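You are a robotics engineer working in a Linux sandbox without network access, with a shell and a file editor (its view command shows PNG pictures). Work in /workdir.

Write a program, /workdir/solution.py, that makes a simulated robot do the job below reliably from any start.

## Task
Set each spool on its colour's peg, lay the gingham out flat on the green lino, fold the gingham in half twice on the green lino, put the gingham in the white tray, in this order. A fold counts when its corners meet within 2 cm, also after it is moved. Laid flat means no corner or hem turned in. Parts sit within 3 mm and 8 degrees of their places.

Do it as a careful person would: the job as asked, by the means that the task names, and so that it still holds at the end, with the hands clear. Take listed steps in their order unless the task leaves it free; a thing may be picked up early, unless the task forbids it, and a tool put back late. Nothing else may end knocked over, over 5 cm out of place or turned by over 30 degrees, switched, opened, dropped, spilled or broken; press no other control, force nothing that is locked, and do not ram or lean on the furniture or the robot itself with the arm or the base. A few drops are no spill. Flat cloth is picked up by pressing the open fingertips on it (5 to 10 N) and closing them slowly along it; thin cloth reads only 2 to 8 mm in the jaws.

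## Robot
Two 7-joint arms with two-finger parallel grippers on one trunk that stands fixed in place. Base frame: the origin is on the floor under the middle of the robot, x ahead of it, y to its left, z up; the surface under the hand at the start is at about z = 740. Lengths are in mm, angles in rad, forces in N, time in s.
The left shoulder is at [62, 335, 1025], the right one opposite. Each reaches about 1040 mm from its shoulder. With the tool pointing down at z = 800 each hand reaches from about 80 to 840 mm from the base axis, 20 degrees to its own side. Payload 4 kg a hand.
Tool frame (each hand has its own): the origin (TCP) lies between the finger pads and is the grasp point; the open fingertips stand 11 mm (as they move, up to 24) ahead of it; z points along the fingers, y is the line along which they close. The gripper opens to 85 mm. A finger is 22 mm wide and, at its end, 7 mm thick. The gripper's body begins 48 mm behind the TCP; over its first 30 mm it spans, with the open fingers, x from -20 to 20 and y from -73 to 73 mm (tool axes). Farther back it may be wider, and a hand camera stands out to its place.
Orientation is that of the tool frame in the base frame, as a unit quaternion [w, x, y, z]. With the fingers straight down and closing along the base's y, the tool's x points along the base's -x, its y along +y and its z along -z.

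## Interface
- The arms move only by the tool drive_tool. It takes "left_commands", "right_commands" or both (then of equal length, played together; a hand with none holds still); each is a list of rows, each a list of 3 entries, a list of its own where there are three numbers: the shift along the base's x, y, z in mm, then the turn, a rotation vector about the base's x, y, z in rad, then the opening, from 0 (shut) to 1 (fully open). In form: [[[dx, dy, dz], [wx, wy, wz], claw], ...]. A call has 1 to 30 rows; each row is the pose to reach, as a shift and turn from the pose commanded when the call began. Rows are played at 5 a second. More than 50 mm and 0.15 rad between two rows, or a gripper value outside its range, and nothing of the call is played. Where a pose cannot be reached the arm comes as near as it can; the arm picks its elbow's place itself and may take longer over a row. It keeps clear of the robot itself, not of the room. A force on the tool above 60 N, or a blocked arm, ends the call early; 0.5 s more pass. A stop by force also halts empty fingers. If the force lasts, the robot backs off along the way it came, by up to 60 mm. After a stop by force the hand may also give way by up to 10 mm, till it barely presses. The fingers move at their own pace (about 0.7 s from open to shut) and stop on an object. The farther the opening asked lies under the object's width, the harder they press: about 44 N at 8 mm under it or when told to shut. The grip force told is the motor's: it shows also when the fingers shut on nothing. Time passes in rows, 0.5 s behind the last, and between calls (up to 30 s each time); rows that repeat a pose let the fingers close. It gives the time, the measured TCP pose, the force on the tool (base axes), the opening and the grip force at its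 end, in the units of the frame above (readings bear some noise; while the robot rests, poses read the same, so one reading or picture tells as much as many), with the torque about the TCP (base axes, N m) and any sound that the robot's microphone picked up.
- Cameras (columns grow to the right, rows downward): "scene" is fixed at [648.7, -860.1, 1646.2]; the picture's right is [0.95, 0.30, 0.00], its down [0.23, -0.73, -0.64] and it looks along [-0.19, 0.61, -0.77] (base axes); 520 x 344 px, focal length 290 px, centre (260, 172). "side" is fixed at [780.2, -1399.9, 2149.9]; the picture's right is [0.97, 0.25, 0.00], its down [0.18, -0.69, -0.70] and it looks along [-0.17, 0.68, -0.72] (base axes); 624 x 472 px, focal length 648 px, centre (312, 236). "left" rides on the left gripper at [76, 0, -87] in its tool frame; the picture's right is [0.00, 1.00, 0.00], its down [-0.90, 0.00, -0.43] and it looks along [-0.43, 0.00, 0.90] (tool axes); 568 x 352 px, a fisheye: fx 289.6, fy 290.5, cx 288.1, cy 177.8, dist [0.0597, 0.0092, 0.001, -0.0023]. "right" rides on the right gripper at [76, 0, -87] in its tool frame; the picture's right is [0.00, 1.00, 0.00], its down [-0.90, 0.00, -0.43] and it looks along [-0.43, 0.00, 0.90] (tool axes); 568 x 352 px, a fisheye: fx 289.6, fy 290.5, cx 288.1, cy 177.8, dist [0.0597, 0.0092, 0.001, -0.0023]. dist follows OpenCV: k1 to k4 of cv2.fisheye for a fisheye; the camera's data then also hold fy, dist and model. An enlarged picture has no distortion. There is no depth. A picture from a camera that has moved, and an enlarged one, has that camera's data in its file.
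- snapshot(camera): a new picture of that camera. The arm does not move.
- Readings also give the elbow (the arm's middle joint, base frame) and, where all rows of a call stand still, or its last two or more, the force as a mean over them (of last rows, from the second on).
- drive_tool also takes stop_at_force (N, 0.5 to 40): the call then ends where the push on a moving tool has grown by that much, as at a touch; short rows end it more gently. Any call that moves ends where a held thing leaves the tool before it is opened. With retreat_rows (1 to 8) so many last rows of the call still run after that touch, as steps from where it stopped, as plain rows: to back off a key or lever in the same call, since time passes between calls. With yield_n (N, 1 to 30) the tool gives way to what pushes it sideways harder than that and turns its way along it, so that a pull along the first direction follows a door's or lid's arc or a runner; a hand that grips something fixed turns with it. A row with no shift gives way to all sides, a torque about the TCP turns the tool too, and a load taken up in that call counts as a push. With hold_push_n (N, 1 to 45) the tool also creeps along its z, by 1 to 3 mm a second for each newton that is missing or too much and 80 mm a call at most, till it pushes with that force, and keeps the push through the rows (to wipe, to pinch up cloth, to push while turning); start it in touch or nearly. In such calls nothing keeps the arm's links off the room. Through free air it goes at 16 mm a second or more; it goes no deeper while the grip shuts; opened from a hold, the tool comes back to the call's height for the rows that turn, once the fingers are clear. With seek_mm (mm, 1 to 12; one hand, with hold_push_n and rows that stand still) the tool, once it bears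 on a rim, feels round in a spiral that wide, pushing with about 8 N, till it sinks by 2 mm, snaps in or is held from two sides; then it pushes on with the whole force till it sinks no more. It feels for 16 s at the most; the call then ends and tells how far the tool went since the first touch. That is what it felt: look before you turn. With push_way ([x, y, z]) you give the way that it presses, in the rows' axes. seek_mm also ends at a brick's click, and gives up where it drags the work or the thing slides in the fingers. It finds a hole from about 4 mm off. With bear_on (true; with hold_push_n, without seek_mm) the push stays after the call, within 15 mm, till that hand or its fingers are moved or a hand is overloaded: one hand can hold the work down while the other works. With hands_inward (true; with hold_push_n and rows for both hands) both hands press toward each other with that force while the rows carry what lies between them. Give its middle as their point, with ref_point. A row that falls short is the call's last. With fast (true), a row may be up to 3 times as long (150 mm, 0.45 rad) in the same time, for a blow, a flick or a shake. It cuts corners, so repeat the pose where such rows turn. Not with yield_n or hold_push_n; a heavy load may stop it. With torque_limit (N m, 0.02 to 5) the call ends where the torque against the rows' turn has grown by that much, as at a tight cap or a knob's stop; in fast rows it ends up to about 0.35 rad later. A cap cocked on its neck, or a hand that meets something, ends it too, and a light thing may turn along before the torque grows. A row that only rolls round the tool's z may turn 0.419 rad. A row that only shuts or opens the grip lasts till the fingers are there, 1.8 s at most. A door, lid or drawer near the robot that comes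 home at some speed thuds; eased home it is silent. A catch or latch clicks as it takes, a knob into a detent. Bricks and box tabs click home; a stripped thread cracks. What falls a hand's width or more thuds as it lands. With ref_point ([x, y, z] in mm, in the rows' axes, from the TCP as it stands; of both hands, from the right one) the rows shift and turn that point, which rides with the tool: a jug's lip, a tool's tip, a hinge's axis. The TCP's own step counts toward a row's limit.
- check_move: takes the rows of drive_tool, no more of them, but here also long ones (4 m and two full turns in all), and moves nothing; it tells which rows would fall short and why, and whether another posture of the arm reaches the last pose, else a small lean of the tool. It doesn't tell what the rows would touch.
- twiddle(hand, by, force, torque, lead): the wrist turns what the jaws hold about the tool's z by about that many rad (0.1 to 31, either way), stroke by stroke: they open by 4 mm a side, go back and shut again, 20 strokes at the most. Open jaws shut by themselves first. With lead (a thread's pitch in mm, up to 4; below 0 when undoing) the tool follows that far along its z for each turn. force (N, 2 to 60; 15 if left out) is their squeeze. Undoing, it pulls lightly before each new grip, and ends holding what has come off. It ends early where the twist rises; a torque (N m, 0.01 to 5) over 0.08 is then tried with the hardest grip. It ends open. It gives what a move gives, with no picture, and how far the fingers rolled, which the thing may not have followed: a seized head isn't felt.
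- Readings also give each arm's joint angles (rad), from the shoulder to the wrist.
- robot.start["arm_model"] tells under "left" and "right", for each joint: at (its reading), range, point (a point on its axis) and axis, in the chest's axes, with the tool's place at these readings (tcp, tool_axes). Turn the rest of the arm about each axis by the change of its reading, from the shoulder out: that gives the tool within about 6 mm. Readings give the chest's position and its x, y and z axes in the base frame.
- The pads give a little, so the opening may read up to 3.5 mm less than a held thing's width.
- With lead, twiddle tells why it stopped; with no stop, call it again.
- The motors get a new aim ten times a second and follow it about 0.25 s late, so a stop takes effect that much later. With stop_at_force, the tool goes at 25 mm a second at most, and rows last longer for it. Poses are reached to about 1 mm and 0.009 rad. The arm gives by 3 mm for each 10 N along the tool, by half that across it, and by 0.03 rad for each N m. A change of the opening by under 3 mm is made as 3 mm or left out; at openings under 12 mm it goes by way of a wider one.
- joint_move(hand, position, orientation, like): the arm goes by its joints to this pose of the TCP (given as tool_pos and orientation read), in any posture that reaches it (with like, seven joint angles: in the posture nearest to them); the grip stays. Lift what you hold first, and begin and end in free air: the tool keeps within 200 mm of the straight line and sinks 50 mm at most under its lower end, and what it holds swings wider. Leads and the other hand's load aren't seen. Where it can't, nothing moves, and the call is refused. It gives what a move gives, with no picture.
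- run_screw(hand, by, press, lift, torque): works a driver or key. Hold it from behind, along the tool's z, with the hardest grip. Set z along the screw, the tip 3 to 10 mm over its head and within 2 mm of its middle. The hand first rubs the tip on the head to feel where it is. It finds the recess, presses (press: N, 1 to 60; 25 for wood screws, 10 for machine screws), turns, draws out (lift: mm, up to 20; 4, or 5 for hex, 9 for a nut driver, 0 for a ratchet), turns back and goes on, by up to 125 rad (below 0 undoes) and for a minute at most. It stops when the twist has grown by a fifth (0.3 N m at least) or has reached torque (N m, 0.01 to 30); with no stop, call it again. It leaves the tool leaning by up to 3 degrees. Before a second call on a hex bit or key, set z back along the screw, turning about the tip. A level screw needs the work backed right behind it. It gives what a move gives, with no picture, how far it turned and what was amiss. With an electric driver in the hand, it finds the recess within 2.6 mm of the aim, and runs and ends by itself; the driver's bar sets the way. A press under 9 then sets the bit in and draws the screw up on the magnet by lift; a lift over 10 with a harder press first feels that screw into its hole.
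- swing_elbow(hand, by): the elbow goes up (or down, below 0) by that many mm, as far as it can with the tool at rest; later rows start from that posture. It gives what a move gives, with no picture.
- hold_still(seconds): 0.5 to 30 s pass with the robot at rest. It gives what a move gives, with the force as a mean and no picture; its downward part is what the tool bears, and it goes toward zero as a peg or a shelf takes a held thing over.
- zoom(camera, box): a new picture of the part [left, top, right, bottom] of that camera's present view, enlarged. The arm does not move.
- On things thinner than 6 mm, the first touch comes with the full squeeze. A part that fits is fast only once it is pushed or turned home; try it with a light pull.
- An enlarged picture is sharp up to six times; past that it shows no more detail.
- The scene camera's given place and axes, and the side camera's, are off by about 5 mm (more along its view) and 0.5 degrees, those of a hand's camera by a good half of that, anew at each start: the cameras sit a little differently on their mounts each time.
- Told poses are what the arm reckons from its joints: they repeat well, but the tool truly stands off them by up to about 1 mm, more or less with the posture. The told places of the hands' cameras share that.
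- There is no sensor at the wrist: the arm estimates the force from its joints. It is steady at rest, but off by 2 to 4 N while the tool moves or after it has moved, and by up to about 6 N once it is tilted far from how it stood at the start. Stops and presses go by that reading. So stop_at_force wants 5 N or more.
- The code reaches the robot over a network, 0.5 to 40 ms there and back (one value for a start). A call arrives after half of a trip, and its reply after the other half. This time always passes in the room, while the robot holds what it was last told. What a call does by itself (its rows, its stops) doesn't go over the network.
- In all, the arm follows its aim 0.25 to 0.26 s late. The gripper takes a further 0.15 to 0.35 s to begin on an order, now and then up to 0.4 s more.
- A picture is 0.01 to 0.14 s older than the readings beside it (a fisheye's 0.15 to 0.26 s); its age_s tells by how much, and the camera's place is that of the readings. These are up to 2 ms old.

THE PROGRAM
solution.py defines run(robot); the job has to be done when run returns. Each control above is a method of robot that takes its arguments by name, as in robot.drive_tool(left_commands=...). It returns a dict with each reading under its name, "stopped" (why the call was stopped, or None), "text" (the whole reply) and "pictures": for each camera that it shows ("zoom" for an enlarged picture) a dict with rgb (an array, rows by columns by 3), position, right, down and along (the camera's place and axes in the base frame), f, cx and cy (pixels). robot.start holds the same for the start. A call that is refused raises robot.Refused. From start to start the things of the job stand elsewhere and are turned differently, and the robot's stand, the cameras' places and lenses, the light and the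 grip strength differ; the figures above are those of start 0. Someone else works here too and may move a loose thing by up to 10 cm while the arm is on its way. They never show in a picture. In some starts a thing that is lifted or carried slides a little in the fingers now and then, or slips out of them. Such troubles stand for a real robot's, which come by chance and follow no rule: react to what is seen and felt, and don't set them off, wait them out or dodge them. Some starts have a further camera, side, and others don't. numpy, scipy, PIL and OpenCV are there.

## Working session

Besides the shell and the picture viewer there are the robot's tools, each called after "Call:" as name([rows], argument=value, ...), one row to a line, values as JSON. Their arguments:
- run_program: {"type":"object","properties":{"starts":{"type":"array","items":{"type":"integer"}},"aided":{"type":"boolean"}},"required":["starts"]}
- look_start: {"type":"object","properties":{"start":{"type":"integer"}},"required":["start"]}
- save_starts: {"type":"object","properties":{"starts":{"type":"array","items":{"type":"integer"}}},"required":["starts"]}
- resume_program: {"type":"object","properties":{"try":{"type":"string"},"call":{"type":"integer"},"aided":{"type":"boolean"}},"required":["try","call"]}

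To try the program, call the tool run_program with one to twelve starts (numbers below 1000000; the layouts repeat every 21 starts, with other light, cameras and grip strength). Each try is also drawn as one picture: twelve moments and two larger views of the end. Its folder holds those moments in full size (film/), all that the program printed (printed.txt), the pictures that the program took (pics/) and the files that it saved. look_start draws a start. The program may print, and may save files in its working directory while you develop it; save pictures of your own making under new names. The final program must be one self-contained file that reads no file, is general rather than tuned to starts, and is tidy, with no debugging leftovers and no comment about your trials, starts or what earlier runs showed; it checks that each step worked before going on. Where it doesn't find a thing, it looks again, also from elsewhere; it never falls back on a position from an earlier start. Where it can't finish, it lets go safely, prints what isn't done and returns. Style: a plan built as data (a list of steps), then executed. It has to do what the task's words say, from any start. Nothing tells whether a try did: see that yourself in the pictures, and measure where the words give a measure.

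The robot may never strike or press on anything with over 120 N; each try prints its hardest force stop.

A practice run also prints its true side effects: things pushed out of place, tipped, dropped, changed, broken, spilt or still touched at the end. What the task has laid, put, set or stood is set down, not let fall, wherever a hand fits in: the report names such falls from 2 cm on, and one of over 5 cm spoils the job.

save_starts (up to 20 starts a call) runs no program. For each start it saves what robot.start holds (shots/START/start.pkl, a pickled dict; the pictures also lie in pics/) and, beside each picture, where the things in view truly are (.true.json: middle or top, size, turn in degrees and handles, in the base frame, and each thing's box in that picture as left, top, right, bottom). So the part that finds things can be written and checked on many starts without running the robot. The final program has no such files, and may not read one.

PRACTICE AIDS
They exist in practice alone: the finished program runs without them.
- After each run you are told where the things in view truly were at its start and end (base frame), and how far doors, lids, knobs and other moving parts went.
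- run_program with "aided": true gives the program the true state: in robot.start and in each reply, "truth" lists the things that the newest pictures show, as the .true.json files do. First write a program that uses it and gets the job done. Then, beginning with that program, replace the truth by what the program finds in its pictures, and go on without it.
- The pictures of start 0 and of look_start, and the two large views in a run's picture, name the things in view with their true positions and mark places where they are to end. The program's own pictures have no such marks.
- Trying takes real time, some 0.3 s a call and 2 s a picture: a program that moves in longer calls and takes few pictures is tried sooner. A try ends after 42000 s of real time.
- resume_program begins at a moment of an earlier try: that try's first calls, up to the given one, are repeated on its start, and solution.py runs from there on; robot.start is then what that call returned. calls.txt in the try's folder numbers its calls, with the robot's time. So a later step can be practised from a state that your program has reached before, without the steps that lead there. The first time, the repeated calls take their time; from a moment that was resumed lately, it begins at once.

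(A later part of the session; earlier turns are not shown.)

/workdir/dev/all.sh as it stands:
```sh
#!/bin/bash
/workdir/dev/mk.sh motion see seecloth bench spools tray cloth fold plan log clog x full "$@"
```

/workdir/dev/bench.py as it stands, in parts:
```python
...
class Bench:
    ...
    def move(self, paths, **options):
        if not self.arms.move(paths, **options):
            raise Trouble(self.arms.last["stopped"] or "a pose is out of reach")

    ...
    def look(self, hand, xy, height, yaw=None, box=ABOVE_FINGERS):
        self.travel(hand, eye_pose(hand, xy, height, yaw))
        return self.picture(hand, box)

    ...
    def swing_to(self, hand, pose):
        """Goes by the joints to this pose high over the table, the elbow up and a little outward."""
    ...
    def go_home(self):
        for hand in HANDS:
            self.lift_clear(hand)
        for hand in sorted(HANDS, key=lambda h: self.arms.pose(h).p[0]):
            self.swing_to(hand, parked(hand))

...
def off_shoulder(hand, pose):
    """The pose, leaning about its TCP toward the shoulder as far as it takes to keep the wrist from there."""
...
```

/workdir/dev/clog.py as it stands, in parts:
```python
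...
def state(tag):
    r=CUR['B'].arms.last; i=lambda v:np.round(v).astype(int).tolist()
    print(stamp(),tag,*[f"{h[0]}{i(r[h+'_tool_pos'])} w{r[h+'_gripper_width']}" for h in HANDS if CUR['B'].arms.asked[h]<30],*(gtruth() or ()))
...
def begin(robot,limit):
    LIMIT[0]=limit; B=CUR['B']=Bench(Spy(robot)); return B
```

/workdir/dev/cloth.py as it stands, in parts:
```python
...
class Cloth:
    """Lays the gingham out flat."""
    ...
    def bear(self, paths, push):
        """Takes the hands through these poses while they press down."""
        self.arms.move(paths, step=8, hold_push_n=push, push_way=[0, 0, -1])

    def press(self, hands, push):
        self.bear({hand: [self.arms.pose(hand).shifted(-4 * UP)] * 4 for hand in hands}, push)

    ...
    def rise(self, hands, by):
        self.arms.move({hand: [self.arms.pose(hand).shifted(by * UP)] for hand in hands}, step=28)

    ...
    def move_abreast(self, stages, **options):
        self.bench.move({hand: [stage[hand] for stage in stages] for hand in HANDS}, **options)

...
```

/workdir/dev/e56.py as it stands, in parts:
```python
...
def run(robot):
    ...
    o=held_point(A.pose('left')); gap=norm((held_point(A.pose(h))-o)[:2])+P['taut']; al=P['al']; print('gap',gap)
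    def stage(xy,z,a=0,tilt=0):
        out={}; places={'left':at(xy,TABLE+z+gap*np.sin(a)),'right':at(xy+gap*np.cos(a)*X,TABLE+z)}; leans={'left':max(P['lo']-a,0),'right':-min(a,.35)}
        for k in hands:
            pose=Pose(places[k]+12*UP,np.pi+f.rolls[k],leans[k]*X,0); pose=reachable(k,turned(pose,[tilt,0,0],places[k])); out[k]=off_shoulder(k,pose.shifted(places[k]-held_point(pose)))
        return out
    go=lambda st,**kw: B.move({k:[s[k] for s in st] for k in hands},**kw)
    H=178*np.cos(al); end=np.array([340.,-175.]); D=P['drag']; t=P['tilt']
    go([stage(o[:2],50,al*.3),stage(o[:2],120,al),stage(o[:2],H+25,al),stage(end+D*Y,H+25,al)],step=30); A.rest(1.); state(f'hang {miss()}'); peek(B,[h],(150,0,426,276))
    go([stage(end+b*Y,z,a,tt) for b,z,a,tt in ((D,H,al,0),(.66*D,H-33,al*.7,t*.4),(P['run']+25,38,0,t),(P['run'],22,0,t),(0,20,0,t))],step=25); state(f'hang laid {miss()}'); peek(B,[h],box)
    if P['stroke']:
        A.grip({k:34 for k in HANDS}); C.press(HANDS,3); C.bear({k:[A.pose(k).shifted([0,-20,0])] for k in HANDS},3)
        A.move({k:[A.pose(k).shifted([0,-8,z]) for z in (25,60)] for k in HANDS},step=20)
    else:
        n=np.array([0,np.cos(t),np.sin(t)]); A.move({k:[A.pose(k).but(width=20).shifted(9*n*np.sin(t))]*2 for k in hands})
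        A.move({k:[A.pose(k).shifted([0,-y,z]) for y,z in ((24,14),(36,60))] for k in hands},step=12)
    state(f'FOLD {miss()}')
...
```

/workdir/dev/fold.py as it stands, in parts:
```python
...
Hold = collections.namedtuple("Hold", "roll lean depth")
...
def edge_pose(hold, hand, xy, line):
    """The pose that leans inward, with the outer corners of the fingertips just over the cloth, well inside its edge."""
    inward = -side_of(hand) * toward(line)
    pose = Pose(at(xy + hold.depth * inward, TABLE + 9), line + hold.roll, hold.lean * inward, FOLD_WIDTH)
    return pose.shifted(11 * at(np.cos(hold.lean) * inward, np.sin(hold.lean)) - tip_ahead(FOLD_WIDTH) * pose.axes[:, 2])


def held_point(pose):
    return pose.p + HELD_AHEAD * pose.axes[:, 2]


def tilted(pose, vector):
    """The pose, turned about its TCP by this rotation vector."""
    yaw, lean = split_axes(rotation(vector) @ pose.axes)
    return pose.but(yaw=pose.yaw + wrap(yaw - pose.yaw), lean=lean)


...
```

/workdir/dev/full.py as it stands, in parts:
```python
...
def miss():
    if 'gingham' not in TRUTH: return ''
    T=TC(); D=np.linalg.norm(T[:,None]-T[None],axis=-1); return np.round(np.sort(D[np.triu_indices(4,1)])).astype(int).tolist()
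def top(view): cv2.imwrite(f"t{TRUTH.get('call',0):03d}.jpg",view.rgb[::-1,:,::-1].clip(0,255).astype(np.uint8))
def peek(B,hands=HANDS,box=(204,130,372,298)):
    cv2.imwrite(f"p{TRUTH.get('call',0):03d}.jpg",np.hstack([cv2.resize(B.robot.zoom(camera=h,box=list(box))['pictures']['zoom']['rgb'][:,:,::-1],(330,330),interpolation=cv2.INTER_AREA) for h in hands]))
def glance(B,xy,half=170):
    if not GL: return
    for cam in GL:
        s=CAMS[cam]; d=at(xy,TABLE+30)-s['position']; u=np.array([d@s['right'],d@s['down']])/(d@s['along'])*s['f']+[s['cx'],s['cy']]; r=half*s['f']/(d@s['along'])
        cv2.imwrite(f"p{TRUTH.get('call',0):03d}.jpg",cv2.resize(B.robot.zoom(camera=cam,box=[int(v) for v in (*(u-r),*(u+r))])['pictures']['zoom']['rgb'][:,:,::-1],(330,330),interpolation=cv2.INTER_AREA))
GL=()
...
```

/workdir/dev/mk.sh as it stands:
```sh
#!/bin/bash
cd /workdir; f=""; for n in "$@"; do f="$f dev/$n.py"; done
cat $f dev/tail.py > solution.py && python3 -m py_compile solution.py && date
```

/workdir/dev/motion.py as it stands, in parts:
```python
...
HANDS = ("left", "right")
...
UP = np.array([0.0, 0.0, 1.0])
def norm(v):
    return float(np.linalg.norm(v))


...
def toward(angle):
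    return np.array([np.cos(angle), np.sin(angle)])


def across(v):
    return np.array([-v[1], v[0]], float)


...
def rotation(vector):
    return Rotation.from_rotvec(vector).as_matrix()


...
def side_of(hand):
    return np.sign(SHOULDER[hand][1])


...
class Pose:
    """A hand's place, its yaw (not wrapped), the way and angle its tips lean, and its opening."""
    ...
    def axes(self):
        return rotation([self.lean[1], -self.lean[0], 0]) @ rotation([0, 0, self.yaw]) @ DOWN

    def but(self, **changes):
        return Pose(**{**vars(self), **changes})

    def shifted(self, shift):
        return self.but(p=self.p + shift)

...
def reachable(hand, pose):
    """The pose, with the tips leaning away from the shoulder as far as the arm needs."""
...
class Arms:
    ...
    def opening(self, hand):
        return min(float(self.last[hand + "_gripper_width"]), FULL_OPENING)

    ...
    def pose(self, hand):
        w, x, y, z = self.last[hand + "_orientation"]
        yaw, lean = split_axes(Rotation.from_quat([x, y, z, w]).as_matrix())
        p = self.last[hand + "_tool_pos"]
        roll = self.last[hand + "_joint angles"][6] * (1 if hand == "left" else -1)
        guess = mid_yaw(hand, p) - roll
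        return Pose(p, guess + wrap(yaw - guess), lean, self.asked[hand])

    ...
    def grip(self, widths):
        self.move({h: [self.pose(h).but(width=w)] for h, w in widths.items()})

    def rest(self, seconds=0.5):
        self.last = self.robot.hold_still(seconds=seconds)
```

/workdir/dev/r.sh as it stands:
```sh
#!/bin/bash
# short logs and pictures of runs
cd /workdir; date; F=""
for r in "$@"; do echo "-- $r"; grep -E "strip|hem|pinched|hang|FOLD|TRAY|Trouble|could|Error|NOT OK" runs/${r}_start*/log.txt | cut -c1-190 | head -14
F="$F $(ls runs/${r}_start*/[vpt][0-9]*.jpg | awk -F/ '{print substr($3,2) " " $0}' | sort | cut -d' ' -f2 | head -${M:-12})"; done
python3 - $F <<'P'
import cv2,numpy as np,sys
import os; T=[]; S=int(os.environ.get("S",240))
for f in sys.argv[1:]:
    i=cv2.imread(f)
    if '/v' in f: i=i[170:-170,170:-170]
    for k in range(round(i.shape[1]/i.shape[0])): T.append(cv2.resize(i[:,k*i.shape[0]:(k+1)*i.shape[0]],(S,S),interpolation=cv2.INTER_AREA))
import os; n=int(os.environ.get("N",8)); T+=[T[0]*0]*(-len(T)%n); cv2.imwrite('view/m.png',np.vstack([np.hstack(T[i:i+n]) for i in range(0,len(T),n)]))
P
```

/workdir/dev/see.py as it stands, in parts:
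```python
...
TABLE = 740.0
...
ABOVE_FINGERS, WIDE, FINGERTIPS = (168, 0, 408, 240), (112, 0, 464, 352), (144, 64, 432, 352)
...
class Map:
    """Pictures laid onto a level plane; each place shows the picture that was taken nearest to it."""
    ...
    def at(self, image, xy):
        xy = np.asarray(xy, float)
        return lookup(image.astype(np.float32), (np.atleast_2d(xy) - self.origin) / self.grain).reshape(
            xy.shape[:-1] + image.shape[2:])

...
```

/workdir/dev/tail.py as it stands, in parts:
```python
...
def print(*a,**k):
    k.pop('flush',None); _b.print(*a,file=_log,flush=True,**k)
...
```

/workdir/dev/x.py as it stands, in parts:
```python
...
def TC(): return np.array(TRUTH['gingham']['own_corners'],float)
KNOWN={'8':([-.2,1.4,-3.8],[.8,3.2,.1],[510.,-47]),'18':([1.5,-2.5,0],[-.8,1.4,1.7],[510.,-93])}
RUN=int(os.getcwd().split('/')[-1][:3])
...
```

```bash
cd /workdir && cat > dev/e59.py <<'E'
def run(robot):
    B=begin(robot,3000); l,r,p=KNOWN[os.getcwd().split('start')[-1]]; B.offsets={'left':np.array(l),'right':np.array(r)}
    A=B.arms; A.rest(); C=Cloth(B,None,None)
    P=dict(push=6,lo=.45,do=14,wq=44,dq=17,lq=0,dy=0,seed=0); P.update(VAR.get(RUN,{})); print(P)
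    O,Q=np.array([321.,-51.6]),np.array([511.,-52.5+P['dy']]); X=toward(0)
    poses={'left':edge_pose(Hold(0,P['lo'],P['do']),'left',O,np.pi),'right':edge_pose(Hold(0,P['lq'],P['dq']),'right',Q,np.pi).but(width=P['wq'])}
    for h in reversed(HANDS): B.swing_to(h,reachable(h,poses[h].shifted(at(45*side_of(h)*-X,180))))
    for ks in ((['left'],['right']) if P['seed'] else (HANDS,)):
        B.move({k:[poses[k].shifted(30*UP),poses[k]] for k in ks}); n=P['push']; C.press(ks,n); C.bear({k:[A.pose(k).but(width=0)] for k in ks},n); C.rise(ks,P['seed'] or 14)
    state('pinched'); peek(B,['right'],(224,130,352,258))
    B.move({k:[A.pose(k).shifted(z*UP) for z in (90,168)] for k in HANDS},step=30); A.rest(1.); state(f'hang {miss()}'); peek(B,['right'],(184,60,392,268))
VAR={140:dict(dq=17),141:dict(dq=26),142:dict(dq=20,dy=2.5),143:dict(dq=20,dy=-2.5),144:dict(dq=6,seed=28)}
E
dev/all.sh e59
```

```text
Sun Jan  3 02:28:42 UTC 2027
```

Call:
resume_program(try="106_start8", call=164, aided=true)

```text
start 8: the program ran to its end; ended at 352 s after 12 calls; force stops 0; side effects: cover fabric is still touched; picture: runs/140_start8/film.png
truly, at the start (base frame, mm): red linen spool middle [493.0, 207.0, 769.0], turned -90.0 degrees; green linen spool middle [641.0, 231.0, 769.0], turned -14.0 degrees; blue linen spool middle [373.0, 207.0, 769.0], turned -90.0 degrees; yellow linen spool middle [433.0, 207.0, 769.0], turned -90.0 degrees; black linen spool middle [553.0, 207.0, 769.0], turned -90.0 degrees; gingham middle [778.0, 235.0, 759.0], its own corners [[781.0, 200.0, 742.0], [794.0, 108.0, 756.0], [798.0, 100.0, 763.0], [672.0, 289.0, 741.0]], 27% lying open; green lino top [590.0, -85.0, 740.0], turned -90.0 degrees; fabric tray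 top [476.0, -430.0, 744.0], turned -73.0 degrees; thread stand middle [493.0, 295.0, 772.0], turned -90.0 degrees; thread board middle [493.0, 255.0, 744.0], turned -90.0 degrees; white tray middle [476.0, -430.0, 755.0], turned -73.0 degrees; yellow painting t-shirt middle [766.0, -410.0, 775.0], its own corners (two of the hem, then the upper outer ends) [[847.0, -415.0, 742.0], [771.0, -433.0, 741.0], [750.0, -312.0, 741.0], [827.0, -483.0, 743.0]], the middle of its top edge [674.0, -357.0, 742.0], 17% lying open
truly, at the end (base frame, mm): red linen spool middle [493.0, 207.0, 769.0], turned -90.0 degrees; green linen spool middle [672.0, 236.0, 754.0], turned -90.0 degrees; blue linen spool middle [373.0, 207.0, 769.0], turned -90.0 degrees; yellow linen spool middle [433.0, 207.0, 769.0], turned -90.0 degrees; black linen spool middle [553.0, 207.0, 769.0], turned -90.0 degrees; gingham middle [411.0, -54.0, 834.0], its own corners [[464.0, -36.0, 741.0], [430.0, -115.0, 741.0], [530.0, -78.0, 780.0], [496.0, -29.0, 764.0]], 10% lying open; green lino top [590.0, -85.0, 740.0], turned -90.0 degrees; fabric tray top [476.0, -430.0, 744.0], turned -73.0 degrees; thread board middle [493.0, 255.0, 744.0], turned -90.0 degrees; thread stand middle [493.0, 295.0, 772.0], turned -90.0 degrees; white tray middle [476.0, -430.0, 755.0], turned -73.0 degrees
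```

Call:
resume_program(try="106_start8", call=164, aided=true)

```text
start 8: the program ran to its end; ended at 352 s after 12 calls; force stops 0; side effects: cover fabric is still touched; picture: runs/141_start8/film.png
truly, at the start (base frame, mm): red linen spool middle [493.0, 207.0, 769.0], turned -90.0 degrees; green linen spool middle [641.0, 231.0, 769.0], turned -14.0 degrees; blue linen spool middle [373.0, 207.0, 769.0], turned -90.0 degrees; yellow linen spool middle [433.0, 207.0, 769.0], turned -90.0 degrees; black linen spool middle [553.0, 207.0, 769.0], turned -90.0 degrees; gingham middle [778.0, 235.0, 759.0], its own corners [[781.0, 200.0, 742.0], [794.0, 108.0, 756.0], [798.0, 100.0, 763.0], [672.0, 289.0, 741.0]], 27% lying open; green lino top [590.0, -85.0, 740.0], turned -90.0 degrees; fabric tray top [476.0, -430.0, 744.0], turned -73.0 degrees; thread stand middle [493.0, 295.0, 772.0], turned -90.0 degrees; thread board middle [493.0, 255.0, 744.0], turned -90.0 degrees; white tray middle [476.0, -430.0, 755.0], turned -73.0 degrees; yellow painting t-shirt middle [766.0, -410.0, 775.0], its own corners (two of the hem, then the upper outer ends) [[847.0, -415.0, 742.0], [771.0, -433.0, 741.0], [750.0, -312.0, 741.0], [827.0, -483.0, 743.0]], the middle of its top edge [674.0, -357.0, 742.0], 17% lying open
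truly, at the end (base frame, mm): red linen spool middle [493.0, 207.0, 769.0], turned -90.0 degrees; green linen spool middle [672.0, 236.0, 754.0], turned -90.0 degrees; blue linen spool middle [373.0, 207.0, 769.0], turned -90.0 degrees; yellow linen spool middle [433.0, 207.0, 769.0], turned -90.0 degrees; black linen spool middle [553.0, 207.0, 769.0], turned -90.0 degrees; gingham middle [407.0, -52.0, 832.0], its own corners [[457.0, -20.0, 741.0], [434.0, -104.0, 741.0], [511.0, -69.0, 760.0], [494.0, -25.0, 761.0]], 9% lying open; green lino top [590.0, -85.0, 740.0], turned -90.0 degrees; fabric tray top [476.0, -430.0, 744.0], turned -73.0 degrees; thread board middle [493.0, 255.0, 744.0], turned -90.0 degrees; thread stand middle [493.0, 295.0, 772.0], turned -90.0 degrees; white tray middle [476.0, -430.0, 755.0], turned -73.0 degrees
```

Call:
resume_program(try="106_start8", call=164, aided=true)

```text
start 8: the program ran to its end; ended at 351 s after 12 calls; force stops 0; side effects: cover fabric is still touched; picture: runs/142_start8/film.png
truly, at the start (base frame, mm): red linen spool middle [493.0, 207.0, 769.0], turned -90.0 degrees; green linen spool middle [641.0, 231.0, 769.0], turned -14.0 degrees; blue linen spool middle [373.0, 207.0, 769.0], turned -90.0 degrees; yellow linen spool middle [433.0, 207.0, 769.0], turned -90.0 degrees; black linen spool middle [553.0, 207.0, 769.0], turned -90.0 degrees; gingham middle [778.0, 235.0, 759.0], its own corners [[781.0, 200.0, 742.0], [794.0, 108.0, 756.0], [798.0, 100.0, 763.0], [672.0, 289.0, 741.0]], 27% lying open; green lino top [590.0, -85.0, 740.0], turned -90.0 degrees; fabric tray top [476.0, -430.0, 744.0], turned -73.0 degrees; thread stand middle [493.0, 295.0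, 772.0], turned -90.0 degrees; thread board middle [493.0, 255.0, 744.0], turned -90.0 degrees; white tray middle [476.0, -430.0, 755.0], turned -73.0 degrees; yellow painting t-shirt middle [766.0, -410.0, 775.0], its own corners (two of the hem, then the upper outer ends) [[847.0, -415.0, 742.0], [771.0, -433.0, 741.0], [750.0, -312.0, 741.0], [827.0, -483.0, 743.0]], the middle of its top edge [674.0, -357.0, 742.0], 17% lying open
truly, at the end (base frame, mm): red linen spool middle [493.0, 207.0, 769.0], turned -90.0 degrees; green linen spool middle [672.0, 236.0, 754.0], turned -90.0 degrees; blue linen spool middle [373.0, 207.0, 769.0], turned -90.0 degrees; yellow linen spool middle [433.0, 207.0, 769.0], turned -90.0 degrees; black linen spool middle [553.0, 207.0, 769.0], turned -90.0 degrees; gingham middle [425.0, -51.0, 843.0], its own corners [[513.0, -54.0, 756.0], [515.0, -63.0, 764.0], [518.0, -71.0, 765.0], [505.0, -35.0, 765.0]], 6% lying open; green lino top [590.0, -85.0, 740.0], turned -90.0 degrees; fabric tray top [476.0, -430.0, 744.0], turned -73.0 degrees; thread board middle [493.0, 255.0, 744.0], turned -90.0 degrees; thread stand middle [493.0, 295.0, 772.0], turned -90.0 degrees; white tray middle [476.0, -430.0, 755.0], turned -73.0 degrees
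```

Call:
resume_program(try="106_start8", call=164, aided=true)

```text
start 8: the program ran to its end; ended at 352 s after 12 calls; force stops 0; side effects: cover fabric is still touched; picture: runs/143_start8/film.png
truly, at the start (base frame, mm): red linen spool middle [493.0, 207.0, 769.0], turned -90.0 degrees; green linen spool middle [641.0, 231.0, 769.0], turned -14.0 degrees; blue linen spool middle [373.0, 207.0, 769.0], turned -90.0 degrees; yellow linen spool middle [433.0, 207.0, 769.0], turned -90.0 degrees; black linen spool middle [553.0, 207.0, 769.0], turned -90.0 degrees; gingham middle [778.0, 235.0, 759.0], its own corners [[781.0, 200.0, 742.0], [794.0, 108.0, 756.0], [798.0, 100.0, 763.0], [672.0, 289.0, 741.0]], 27% lying open; green lino top [590.0, -85.0, 740.0], turned -90.0 degrees; fabric tray top [476.0, -430.0, 744.0], turned -73.0 degrees; thread stand middle [493.0, 295.0, 772.0], turned -90.0 degrees; thread board middle [493.0, 255.0, 744.0], turned -90.0 degrees; white tray middle [476.0, -430.0, 755.0], turned -73.0 degrees; yellow painting t-shirt middle [766.0, -410.0, 775.0], its own corners (two of the hem, then the upper outer ends) [[847.0, -415.0, 742.0], [771.0, -433.0, 741.0], [750.0, -312.0, 741.0], [827.0, -483.0, 743.0]], the middle of its top edge [674.0, -357.0, 742.0], 17% lying open
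truly, at the end (base frame, mm): red linen spool middle [493.0, 207.0, 769.0], turned -90.0 degrees; green linen spool middle [672.0, 236.0, 754.0], turned -90.0 degrees; blue linen spool middle [373.0, 207.0, 769.0], turned -90.0 degrees; yellow linen spool middle [433.0, 207.0, 769.0], turned -90.0 degrees; black linen spool middle [553.0, 207.0, 769.0], turned -90.0 degrees; gingham middle [423.0, -54.0, 840.0], its own corners [[499.0, -49.0, 741.0], [495.0, -68.0, 742.0], [515.0, -82.0, 764.0], [502.0, -31.0, 766.0]], 6% lying open; green lino top [590.0, -85.0, 740.0], turned -90.0 degrees; fabric tray top [476.0, -430.0, 744.0], turned -73.0 degrees; thread board middle [493.0, 255.0, 744.0], turned -90.0 degrees; thread stand middle [493.0, 295.0, 772.0], turned -90.0 degrees; white tray middle [476.0, -430.0, 755.0], turned -73.0 degrees
```

Call:
resume_program(try="106_start8", call=164, aided=true)

```text
start 8: the program ran to its end; ended at 360 s after 16 calls; force stops 0; side effects: cover fabric is still touched; picture: runs/144_start8/film.png
truly, at the start (base frame, mm): red linen spool middle [493.0, 207.0, 769.0], turned -90.0 degrees; green linen spool middle [641.0, 231.0, 769.0], turned -14.0 degrees; blue linen spool middle [373.0, 207.0, 769.0], turned -90.0 degrees; yellow linen spool middle [433.0, 207.0, 769.0], turned -90.0 degrees; black linen spool middle [553.0, 207.0, 769.0], turned -90.0 degrees; gingham middle [778.0, 235.0, 759.0], its own corners [[781.0, 200.0, 742.0], [794.0, 108.0, 756.0], [798.0, 100.0, 763.0], [672.0, 289.0, 741.0]], 27% lying open; green lino top [590.0, -85.0, 740.0], turned -90.0 degrees; fabric tray top [476.0, -430.0, 744.0], turned -73.0 degrees; thread stand middle [493.0, 295.0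, 772.0], turned -90.0 degrees; thread board middle [493.0, 255.0, 744.0], turned -90.0 degrees; white tray middle [476.0, -430.0, 755.0], turned -73.0 degrees; yellow painting t-shirt middle [766.0, -410.0, 775.0], its own corners (two of the hem, then the upper outer ends) [[847.0, -415.0, 742.0], [771.0, -433.0, 741.0], [750.0, -312.0, 741.0], [827.0, -483.0, 743.0]], the middle of its top edge [674.0, -357.0, 742.0], 17% lying open
truly, at the end (base frame, mm): red linen spool middle [493.0, 207.0, 769.0], turned -90.0 degrees; green linen spool middle [672.0, 236.0, 754.0], turned -90.0 degrees; blue linen spool middle [373.0, 207.0, 769.0], turned -90.0 degrees; yellow linen spool middle [433.0, 207.0, 769.0], turned -90.0 degrees; black linen spool middle [553.0, 207.0, 769.0], turned -90.0 degrees; gingham middle [402.0, -52.0, 846.0], its own corners [[451.0, -24.0, 741.0], [447.0, -90.0, 741.0], [507.0, -74.0, 773.0], [496.0, -30.0, 779.0]], 9% lying open; green lino top [590.0, -85.0, 740.0], turned -90.0 degrees; fabric tray top [476.0, -430.0, 744.0], turned -73.0 degrees; thread board middle [493.0, 255.0, 744.0], turned -90.0 degrees; thread stand middle [493.0, 295.0, 772.0], turned -90.0 degrees; white tray middle [476.0, -430.0, 755.0], turned -73.0 degrees
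```

```bash
cd /workdir && S=260 N=5 dev/r.sh 140 141 142 143 144
```

```text
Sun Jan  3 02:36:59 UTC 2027
-- 140
[8 t348] pinched l[336, -51, 779] w3.2 r[483, -53, 777] w2.4 [[511, 112, 742], [510, -217, 741], [527, -197, 741], [513, 105, 749]] 0.46
[11 t352] hang [40, 63, 86, 88, 111, 113] l[336, -52, 946] w3.2 r[483, -53, 945] w2.4 [[464, -36, 741], [430, -115, 741], [530, -79, 780], [496, -29, 764]] 0.1
-- 141
[8 t348] pinched l[335, -52, 778] w3.2 r[474, -52, 777] w2.4 [[503, 123, 741], [507, -221, 741], [521, -206, 741], [506, 106, 748]] 0.47
[11 t352] hang [43, 46, 75, 87, 87, 101] l[335, -52, 946] w3.2 r[474, -52, 945] w2.4 [[457, -20, 741], [434, -104, 741], [511, -69, 760], [495, -26, 761]] 0.09
-- 142
[8 t348] pinched l[335, -51, 778] w4.0 r[479, -51, 777] w2.8 [[513, 112, 742], [517, -209, 741], [521, -210, 742], [514, 104, 748]] 0.45
[11 t351] hang [9, 12, 20, 23, 31, 39] l[335, -51, 946] w4.0 r[479, -51, 945] w2.8 [[513, -54, 756], [515, -63, 764], [518, -71, 765], [505, -34, 765]] 0.06
-- 143
[8 t348] pinched l[336, -52, 778] w4.4 r[480, -55, 777] w2.0 [[500, 117, 742], [512, -212, 741], [515, -213, 742], [503, 105, 748]] 0.45
[11 t352] hang [19, 30, 33, 43, 44, 51] l[336, -52, 946] w4.4 r[479, -56, 946] w2.0 [[499, -49, 741], [495, -68, 742], [515, -82, 764], [503, -32, 766]] 0.06
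-- 144
[12 t357] pinched l[335, -51, 792] w3.6 r[494, -53, 791] w2.8 [[500, 114, 742], [504, -214, 741], [508, -213, 742], [500, 105, 749]] 0.45
[15 t360] hang [46, 59, 66, 70, 82, 86] l[335, -51, 960] w3.6 r[494, -52, 959] w2.8 [[451, -24, 741], [447, -90, 741], [507, -74, 773], [496, -30, 779]] 0.09
```

View /workdir/view/m.png

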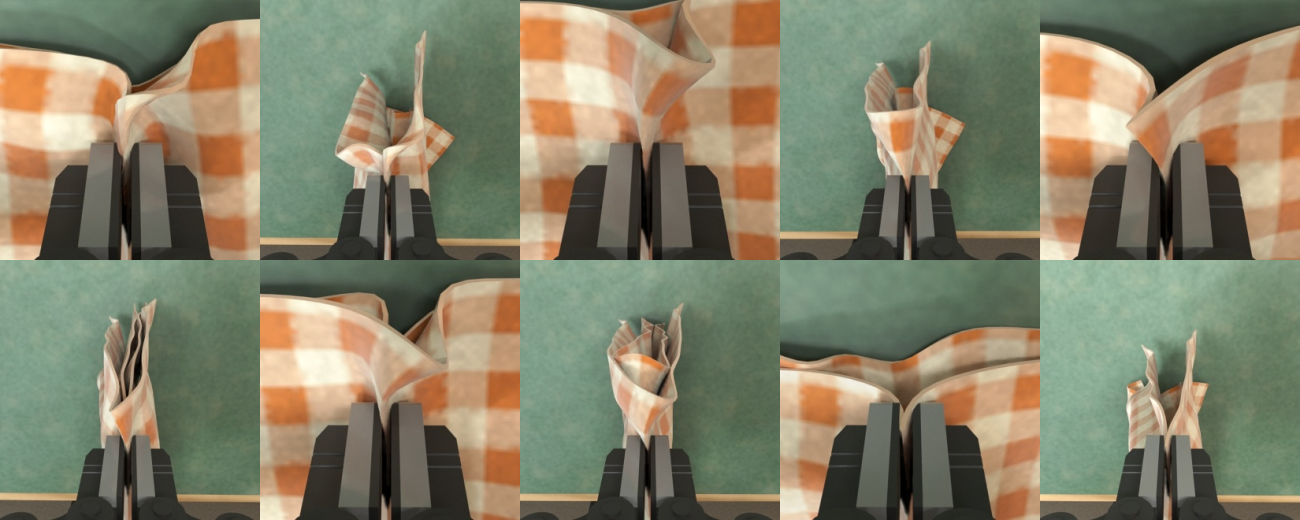

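```bash
cd /workdir
cat dev/e52.py; cut -c1-210 runs/121_start8/log.txt | head -20
```

```text
def run(robot):
    global GL; GL=('side',)
    B=begin(robot,3000); l,r,p=KNOWN[os.getcwd().split('start')[-1]]; B.offsets={'left':np.array(l),'right':np.array(r)}
    A=B.arms; A.rest(); S=Spools(B); T=Tray(B); C=Cloth(B,S,T); F=Folder(C,T); f=SECOND_FOLD; f0=f._replace(lean=0.)
    P=dict(s=85,w=44,push=6,pull=20,rise=22,lap=10,w2=44,dy=0,stop=0); P.update(VAR.get(RUN,{})); print(P)
    O,Q=np.array([320.,-52]),np.array([510.,-52.+P['dy']]); X=toward(0); Y=toward(np.pi/2); box=(184,100,392,308); h='right'
    B.go_home(); ends={'left':O,'right':Q}
    over={k:edge_pose(f,k,ends[k],np.pi,0,85).shifted(50*UP) for k in HANDS}
    for hand in reversed(HANDS): B.swing_to(hand, reachable(hand, over[hand].shifted(at(45 * side_of(hand) * -X, 130))))
    mid=edge_pose(f,'left',O,np.pi,P['s'],P['w']); C.gather({'left':mid},P['push'])
    A.go('left',A.pose('left').shifted([-P['pull'],0,P['rise']-28]),step=10); state('pulled')
    B.go(h,edge_pose(f0,h,Q,np.pi,-10,85).shifted(55*UP)); v=Map([B.picture(h,FINGERTIPS)],TABLE+2,Q,60,.5); top(v); glance(B,(O+Q)/2,150)
    xs=np.arange(-30,30,.5); w=v.at(v.warmth>.11,Q+lattice(xs,[-27,-24,24,27])).reshape(len(xs),-1).mean(1); hem=Q+xs[np.flatnonzero(w>.7).max()]*X; print('hem',hem)
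    if P['stop']: return
    pose=edge_pose(f0,h,hem,np.pi,P['lap']-22,P['w2']); B.go(h,pose.shifted(20*UP),pose); C.press([h],6); peek(B,[h],box)
    C.bear({h:[A.pose(h).but(width=0)]},6); C.rise([h],12); state('pinched'); peek(B,[h],box)
    A.go('left',mid.but(width=0).shifted([-P['lap'],0,14])); A.grip({'left':34}); C.rise(['left'],30); peek(B,[h],box)
    C.gather({'left':edge_pose(f,'left',O,np.pi,7,32)},10); peek(B,[h],box)
    left,right=(held_point(A.pose(k)) for k in HANDS); gap=norm(left-right)+2; mid=(left+right)[:2]/2; print('gap',gap)
    def stage(xy,z):
        o={}
        for k in HANDS:
            out=side_of(k)*-X; place=at(xy+gap/2*out,TABLE+z)
            pose=reachable(k,Pose(place+12*UP,np.pi+f.rolls[k],-.3*out*(k=='left'),0)); o[k]=pose.shifted(place-held_point(pose))
        return o
    x=335+gap/2; end=np.array([x,-190.])
    C.move_abreast([stage(mid,60),stage(mid,120),stage(mid,203),stage(end+290*Y,203)],step=30); A.rest(1.); state(f'hang {miss()}'); peek(B,[h],box)
    C.move_abreast([stage(end+b*Y,z) for b,z in ((290,178),(180,145),(45,38),(15,19))],step=25); state(f'laid {miss()}'); peek(B,[h],box)
    A.grip({k:34 for k in HANDS}); C.press(HANDS,3); C.bear({k:[A.pose(k).shifted([0,-20,0])] for k in HANDS},3)
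    A.move({k:[A.pose(k).shifted([0,-8,z]) for z in (25,60)] for k in HANDS},step=20); state(f'FOLD {miss()}')
    B.park('left'); top(Map([B.look('right',(420,-100),330,box=WIDE)],TABLE+5,(420,-100),140,.5))
VAR={}
{'s': 85, 'w': 44, 'push': 6, 'pull': 20, 'rise': 22, 'lap': 10, 'w2': 44, 'dy': 0, 'stop': 0}
[9 t352] pinched l[409, -52, 792] w2.0 [[496, 130, 741], [499, -217, 741], [502, -216, 742], [493, 90, 747]] 0.44
[10 t353] pulled l[389, -52, 786] w2.0 [[496, 130, 741], [499, -217, 741], [505, -204, 743], [492, 80, 744]] 0.46
hem [505.5 -52. ]
[19 t365] pinched l[389, -52, 786] w2.0 r[506, -52, 775] w2.8 [[501, 123, 741], [516, -199, 741], [520, -185, 743], [495, 73, 748]] 0.45
[28 t378] pinched l[330, -53, 790] w3.2 r[506, -52, 776] w2.8 [[495, 125, 741], [505, -200, 741], [509, -189, 742], [491, 75, 747]] 0.44
gap 175.18688353294291
[31 t383] hang [29, 32, 35, 39, 47, 50] l[332, 100, 954] w3.2 r[510, 100, 954] w2.8 [[495, 104, 751], [510, 86, 782], [486, 75, 769], [476, 121, 771]] 0.09
[33 t387] laid [17, 17, 24, 32, 32, 33] l[331, -175, 770] w3.2 r[510, -175, 771] w2.8 [[498, 4, 741], [507, -28, 741], [490, -27, 741], [487, -5, 750]] 0.27
[38 t392] FOLD [17, 17, 23, 32, 32, 34] [[499, -15, 741], [508, -48, 741], [491, -46, 741], [488, -25, 750]] 0.27
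```

```bash
cd /workdir && cat > dev/e60.py <<'E'
def run(robot):
    global GL; GL=('side',)
    B=begin(robot,3000); l,r,p=KNOWN[os.getcwd().split('start')[-1]]; B.offsets={'left':np.array(l),'right':np.array(r)}
    A=B.arms; A.rest(); C=Cloth(B,None,None)
    P=dict(push=6,lo=.45,do=14,dq=-2,lq=0,al=.85,tilt=.5,kl=.6,kr=.5,slack=0); P.update(VAR.get(RUN,{})); print(P)
    O,Q=np.array([321.,-51.6]),np.array([511.,-52.5]); X=toward(0); Y=toward(np.pi/2); al=P['al']
    poses={'left':edge_pose(Hold(0,P['lo'],P['do']),'left',O,np.pi),'right':edge_pose(Hold(0,P['lq'],P['dq']),'right',Q,np.pi)}
    for h in reversed(HANDS): B.swing_to(h,reachable(h,poses[h].shifted(at(45*side_of(h)*-X,180))))
    ks=HANDS; B.move({k:[poses[k].shifted(30*UP),poses[k]] for k in ks}); n=P['push']; C.press(ks,n); C.bear({k:[A.pose(k).but(width=0)] for k in ks},n); C.rise(ks,8)
    state('pinched'); o,q=(held_point(A.pose(k)) for k in HANDS); gap=norm(o-q)-P['slack']; print('gap',gap)
    def stage(xy,z,a,line,tilt=0,phi=0):
        v=-toward(line); back=-across(toward(line)); down=at(np.sin(phi)*back,-np.cos(phi))
        places={'left':at(xy,TABLE+z),'right':at(xy+gap*np.cos(a)*v,TABLE+z)+gap*np.sin(a)*down}; out={}
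        for k,lean in (('left',P['lo']-P['kl']*a),('right',-P['lq']-P['kr']*a)):
            pose=reachable(k,tilted(Pose(places[k]+12*UP,line,lean*v,0),at(-tilt*toward(line),0))); out[k]=off_shoulder(k,pose.shifted(places[k]-held_point(pose)))
        return out
    def tell(tag):
        c=TC()[[2,1,0,3]]; m=c[1:3].mean(0); print('hang',tag,np.round(c-m).astype(int).T.tolist(),'z',round(m[2]-TABLE),miss()[-1],A.opening('left'),A.opening('right'))
    go=lambda st,**kw: C.move_abreast(st,**kw); d=gap*np.sin(al); t=P['tilt']; H=272
    s=[stage(q[:2]-gap*np.cos(a)*X,24+gap*np.sin(a),a,np.pi) for a in al*np.array([.25,.5,.75,1])]; o2=q[:2]-gap*np.cos(al)*X
    end=np.array([345.,-50]); start=end+365*X
    go(s+[stage(o2,H,al,np.pi)],step=25); A.rest(1.); tell('up'); peek(B,['right'],(150,30,426,306)); glance(B,o2,200)
    go([stage(o2+k*(start-o2),H,al,np.pi-k*np.pi/2,k*k*t) for k in (.25,.5,.75,1)],step=30); A.rest(1.); tell('start'); peek(B,['right'],(150,30,426,306))
    zq=26; low=.7; path=[(365,245,0),(265,205,.25),(160,zq+d*np.cos(low),low)]
    for b,z,phi in path: go([stage(end+b*X,z,al,np.pi/2,t,phi)],step=25); tell(z)
    peek(B,['right'],(150,30,426,306))
    A.grip({'right':24}); R=A.pose('right'); A.go('right',R.shifted(-40*R.axes[:,2]),R.shifted(-40*R.axes[:,2]+[0,-60,50]),step=20); tell('free')
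    A.go('left',*[stage(end+b*X,z,al,np.pi/2,t)['left'] for b,z in ((50,40),(25,23),(0,20))],step=25); tell('down')
    A.go('left',*[A.pose('left').but(width=20).shifted([4,0,4])]*2); A.go('left',*[A.pose('left').shifted([-25,0,z]) for z in (20,60)],step=15); tell('left')
    B.go_home(); top(Map([B.look('right',(460,-50),380,box=WIDE)],TABLE+5,(460,-50),165,.5))
VAR={}
E
dev/all.sh e60
```

```text
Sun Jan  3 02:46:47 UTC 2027
```

Call:
resume_program(try="106_start8", call=164, aided=true)

```text
start 8: the program ran to its end; ended at 390 s after 31 calls; force stops 0; side effects: none; picture: runs/145_start8/film.png
truly, at the start (base frame, mm): red linen spool middle [493.0, 207.0, 769.0], turned -90.0 degrees; green linen spool middle [641.0, 231.0, 769.0], turned -14.0 degrees; blue linen spool middle [373.0, 207.0, 769.0], turned -90.0 degrees; yellow linen spool middle [433.0, 207.0, 769.0], turned -90.0 degrees; black linen spool middle [553.0, 207.0, 769.0], turned -90.0 degrees; gingham middle [778.0, 235.0, 759.0], its own corners [[781.0, 200.0, 742.0], [794.0, 108.0, 756.0], [798.0, 100.0, 763.0], [672.0, 289.0, 741.0]], 27% lying open; green lino top [590.0, -85.0, 740.0], turned -90.0 degrees; fabric tray top [476.0, -430.0, 744.0], turned -73.0 degrees; thread stand middle [493.0, 295.0, 772.0], turned -90.0 degrees; thread board middle [493.0, 255.0, 744.0], turned -90.0 degrees; white tray middle [476.0, -430.0, 755.0], turned -73.0 degrees; yellow painting t-shirt middle [766.0, -410.0, 775.0], its own corners (two of the hem, then the upper outer ends) [[847.0, -415.0, 742.0], [771.0, -433.0, 741.0], [750.0, -312.0, 741.0], [827.0, -483.0, 743.0]], the middle of its top edge [674.0, -357.0, 742.0], 17% lying open
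truly, at the end (base frame, mm): red linen spool middle [493.0, 207.0, 769.0], turned -90.0 degrees; green linen spool middle [672.0, 236.0, 754.0], turned -90.0 degrees; blue linen spool middle [373.0, 207.0, 769.0], turned -90.0 degrees; yellow linen spool middle [433.0, 207.0, 769.0], turned -90.0 degrees; black linen spool middle [553.0, 207.0, 769.0], turned -90.0 degrees; gingham middle [461.0, -53.0, 749.0], its own corners [[588.0, -44.0, 741.0], [578.0, -57.0, 744.0], [535.0, -50.0, 741.0], [582.0, -60.0, 748.0]], 25% lying open; green lino top [590.0, -85.0, 740.0], turned -90.0 degrees; fabric tray top [476.0, -430.0, 744.0], turned -73.0 degrees; thread stand middle [493.0, 295.0, 772.0], turned -90.0 degrees; thread board middle [493.0, 255.0, 744.0], turned -90.0 degrees; white tray middle [476.0, -430.0, 755.0], turned -73.0 degrees
```

```bash
cd /workdir && S=300 N=5 dev/r.sh 145
```

```text
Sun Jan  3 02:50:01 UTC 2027
-- 145
[8 t348] pinched l[336, -51, 772] w3.2 r[502, -53, 771] w2.4 [[512, 112, 742], [514, -212, 741], [517, -213, 742], [513, 104, 748]] 0.45
hang up [[7, 2, -2, 9], [-42, -16, 16, 26], [6, 2, -2, 11]] z 23 68 3.2 2.4
hang start [[-44, -14, 14, 26], [-6, 0, 0, -8], [2, 2, -2, 12]] z 24 71 2.8 2.4
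hang 245 [[-46, -15, 15, 25], [-6, 0, 0, -10], [0, 0, 0, 8]] z 1 72 2.8 2.4
hang 205 [[-83, -9, 9, 5], [12, -8, 8, 4], [0, 0, 0, 3]] z 1 92 2.8 2.4
hang 118.35560363565175 [[-78, -8, 8, 6], [10, -7, 7, 1], [0, 0, 0, 4]] z 1 87 2.8 2.4
hang free [[-78, -8, 8, 6], [8, -8, 8, 0], [0, 0, 0, 3]] z 1 86 2.8 24.4
hang down [[-47, -5, 5, -1], [0, -6, 6, -9], [-2, 2, -2, 6]] z 3 52 3.2 24.4
hang left [[-48, -5, 5, -1], [0, -6, 6, -10], [-2, 2, -2, 6]] z 2 53 20.0 24.4
```

View /workdir/view/m.png

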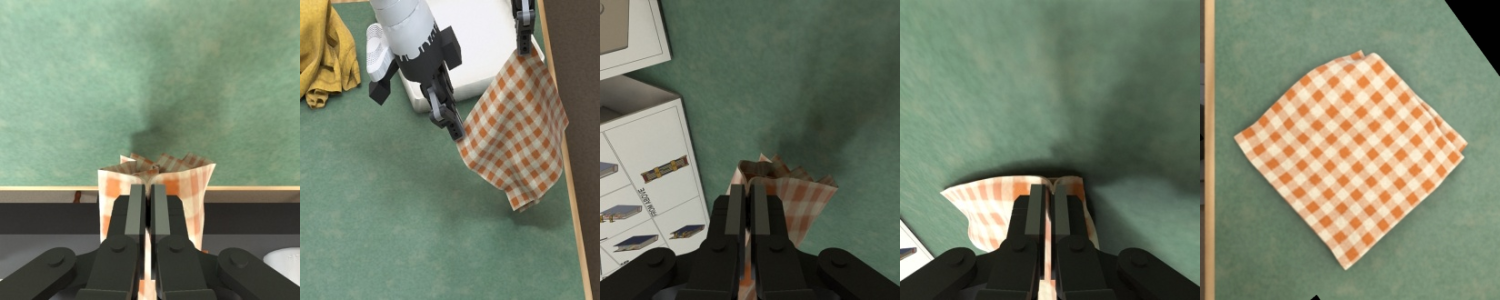

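```bash
cd /workdir
cat > dev/e61.py <<'E'
def run(robot):
    global GL; GL=('side',)
    B=begin(robot,3000); l,r,p=KNOWN[os.getcwd().split('start')[-1]]; B.offsets={'left':np.array(l),'right':np.array(r)}
    A=B.arms; A.rest(); C=Cloth(B,None,None)
    P=dict(push=6,lo=.45,do=14,dq=-2,lq=0,al=.95,tilt=.6,kl=.8,wide=34,adv=14,inw=5,dy=0); P.update(VAR.get(RUN,{})); print(P)
    O,Q=np.array([321.,-51.6]),np.array([511.,-52.5+P['dy']]); X=toward(0); Y=toward(np.pi/2); al=P['al']
    poses={'left':edge_pose(Hold(0,P['lo'],P['do']),'left',O,np.pi),'right':edge_pose(Hold(0,P['lq'],P['dq']),'right',Q,np.pi)}
    for h in reversed(HANDS): B.swing_to(h,reachable(h,poses[h].shifted(at(45*side_of(h)*-X,180))))
    ks=HANDS; B.move({k:[poses[k].shifted(30*UP),poses[k]] for k in ks}); n=P['push']; C.press(ks,n); C.bear({k:[A.pose(k).but(width=0)] for k in ks},n); C.rise(ks,8)
    state('pinched'); o,q=(held_point(A.pose(k)) for k in HANDS); gap=norm(o-q); print('gap',gap); off=[0,0]
    def stage(xy,z,a,line,tilt=0,kr=1):
        v=-toward(line); along=at(np.cos(a)*v,-np.sin(a)); into=at(-np.sin(a)*v,-np.cos(a)); into=rotation(at(-tilt*toward(line),0))@into
        places={'left':at(xy,TABLE+z),'right':at(xy,TABLE+z)+(gap-off[1])*along+off[0]*into}; out={}
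        for k,lean in (('left',P['lo']-P['kl']*a),('right',-P['lq']-kr*a)):
            pose=reachable(k,tilted(Pose(places[k]+12*UP,line,lean*v,0),at(-tilt*toward(line),0))); out[k]=off_shoulder(k,pose.shifted(places[k]-held_point(pose)))
        return out
    def tell(tag):
        c=TC()[[2,1,0,3]]; m=c[1:3].mean(0); print('hang',tag,np.round(c-m).astype(int).T.tolist(),'z',round(m[2]-TABLE),miss()[-1],A.opening('left'),A.opening('right'))
    go=lambda st,**kw: C.move_abreast(st,**kw); t=P['tilt']; H=280; box=(184,70,392,278); W=np.pi/2
    s=[stage(q[:2]-gap*np.cos(a)*X,24+gap*np.sin(a),a,np.pi,0,.45) for a in al*np.array([.25,.5,.75,1])]; o2=q[:2]-gap*np.cos(al)*X
    end=np.array([400.,25]); start=end+320*X; mid=np.array([520.,20])
    go(s+[stage(o2,H,al,np.pi,0,.45)]+[stage(o2+k*(mid-o2),H,al,np.pi-k*W,0,.45+.55*k) for k in (.25,.5,.75,1)],step=30); A.rest(1.); tell('up'); peek(B,['right'],box)
    R=A.pose('right'); A.grip({'right':P['wide']}); tell('open'); peek(B,['right'],box)
    off[:]=P['adv'],P['inw']; R=stage(mid,H,al,W)['right']; A.go('right',R.but(width=P['wide']),step=8); peek(B,['right'],box); A.grip({'right':0}); tell('shut'); peek(B,['right'],box)
    go([stage(mid+k*(start-mid),H+k*(205-H),al*(1-k*k),W,k*k*t) for k in (.25,.5,.75,1)],step=30); A.rest(1.); tell('start'); peek(B,['right'],box)
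    for path in (((320,178),(210,145)),((60,40),(35,28),(0,26))): go([stage(end+b*X,z,0,W,t) for b,z in path],step=25); tell(path[-1][1])
    A.move({k:[A.pose(k).but(width=20).shifted([4,0,4])]*2 for k in HANDS}); A.move({k:[A.pose(k).shifted([-30,0,z]) for z in (24,60)] for k in HANDS},step=15); tell('left')
    B.go_home(); top(Map([B.look('right',(490,-60),380,box=WIDE)],TABLE+5,(490,-60),150,.5))
VAR={}
E
dev/all.sh e61
```

```text
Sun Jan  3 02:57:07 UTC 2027
```

Call:
resume_program(try="106_start8", call=164, aided=true)

```text
start 8: the program ran to its end; ended at 402 s after 32 calls; force stops 0; side effects: none; picture: runs/146_start8/film.png
truly, at the start (base frame, mm): red linen spool middle [493.0, 207.0, 769.0], turned -90.0 degrees; green linen spool middle [641.0, 231.0, 769.0], turned -14.0 degrees; blue linen spool middle [373.0, 207.0, 769.0], turned -90.0 degrees; yellow linen spool middle [433.0, 207.0, 769.0], turned -90.0 degrees; black linen spool middle [553.0, 207.0, 769.0], turned -90.0 degrees; gingham middle [778.0, 235.0, 759.0], its own corners [[781.0, 200.0, 742.0], [794.0, 108.0, 756.0], [798.0, 100.0, 763.0], [672.0, 289.0, 741.0]], 27% lying open; green lino top [590.0, -85.0, 740.0], turned -90.0 degrees; fabric tray top [476.0, -430.0, 744.0], turned -73.0 degrees; thread stand middle [493.0, 295.0, 772.0], turned -90.0 degrees; thread board middle [493.0, 255.0, 744.0], turned -90.0 degrees; white tray middle [476.0, -430.0, 755.0], turned -73.0 degrees; yellow painting t-shirt middle [766.0, -410.0, 775.0], its own corners (two of the hem, then the upper outer ends) [[847.0, -415.0, 742.0], [771.0, -433.0, 741.0], [750.0, -312.0, 741.0], [827.0, -483.0, 743.0]], the middle of its top edge [674.0, -357.0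, 742.0], 17% lying open
truly, at the end (base frame, mm): red linen spool middle [493.0, 207.0, 769.0], turned -90.0 degrees; green linen spool middle [672.0, 236.0, 754.0], turned -90.0 degrees; blue linen spool middle [373.0, 207.0, 769.0], turned -90.0 degrees; yellow linen spool middle [433.0, 207.0, 769.0], turned -90.0 degrees; black linen spool middle [553.0, 207.0, 769.0], turned -90.0 degrees; gingham middle [483.0, -57.0, 744.0], its own corners [[586.0, -135.0, 741.0], [574.0, -140.0, 741.0], [562.0, -148.0, 741.0], [556.0, -154.0, 751.0]], 27% lying open; green lino top [590.0, -85.0, 740.0], turned -90.0 degrees; fabric tray top [476.0, -430.0, 744.0], turned -73.0 degrees; thread stand middle [493.0, 295.0, 772.0], turned -90.0 degrees; thread board middle [493.0, 255.0, 744.0], turned -90.0 degrees; white tray middle [476.0, -430.0, 755.0], turned -73.0 degrees
```

```bash
cd /workdir && S=300 N=6 dev/r.sh 146
```

```text
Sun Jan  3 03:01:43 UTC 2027
-- 146
[8 t348] pinched l[336, -51, 772] w3.2 r[502, -53, 771] w2.4 [[512, 112, 742], [514, -212, 741], [517, -213, 742], [513, 104, 748]] 0.45
hang up [[-44, -12, 12, 40], [-2, 2, -2, -12], [7, 2, -2, 13]] z 30 84 2.8 2.4
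hang open [[-40, -12, 12, 34], [0, 1, -1, -12], [8, 2, -2, 12]] z 30 75 2.8 34.4
hang shut [[-40, -13, 13, 32], [0, 6, -6, -6], [6, 2, -2, 10]] z 30 72 2.8 4.4
hang start [[-16, -6, 6, 30], [-6, -4, 4, -4], [10, 4, -4, 28]] z 22 49 2.8 4.0
hang 145 [[-21, -7, 7, -18], [-8, -2, 2, -14], [0, 0, 0, 6]] z 1 30 2.8 4.0
hang 26 [[-18, -6, 6, -24], [-10, -2, 2, -16], [0, 0, 0, 10]] z 1 36 2.8 5.2
hang left [[-18, -6, 6, -24], [-10, -2, 2, -16], [0, 0, 0, 10]] z 1 37 20.0 20.4
```

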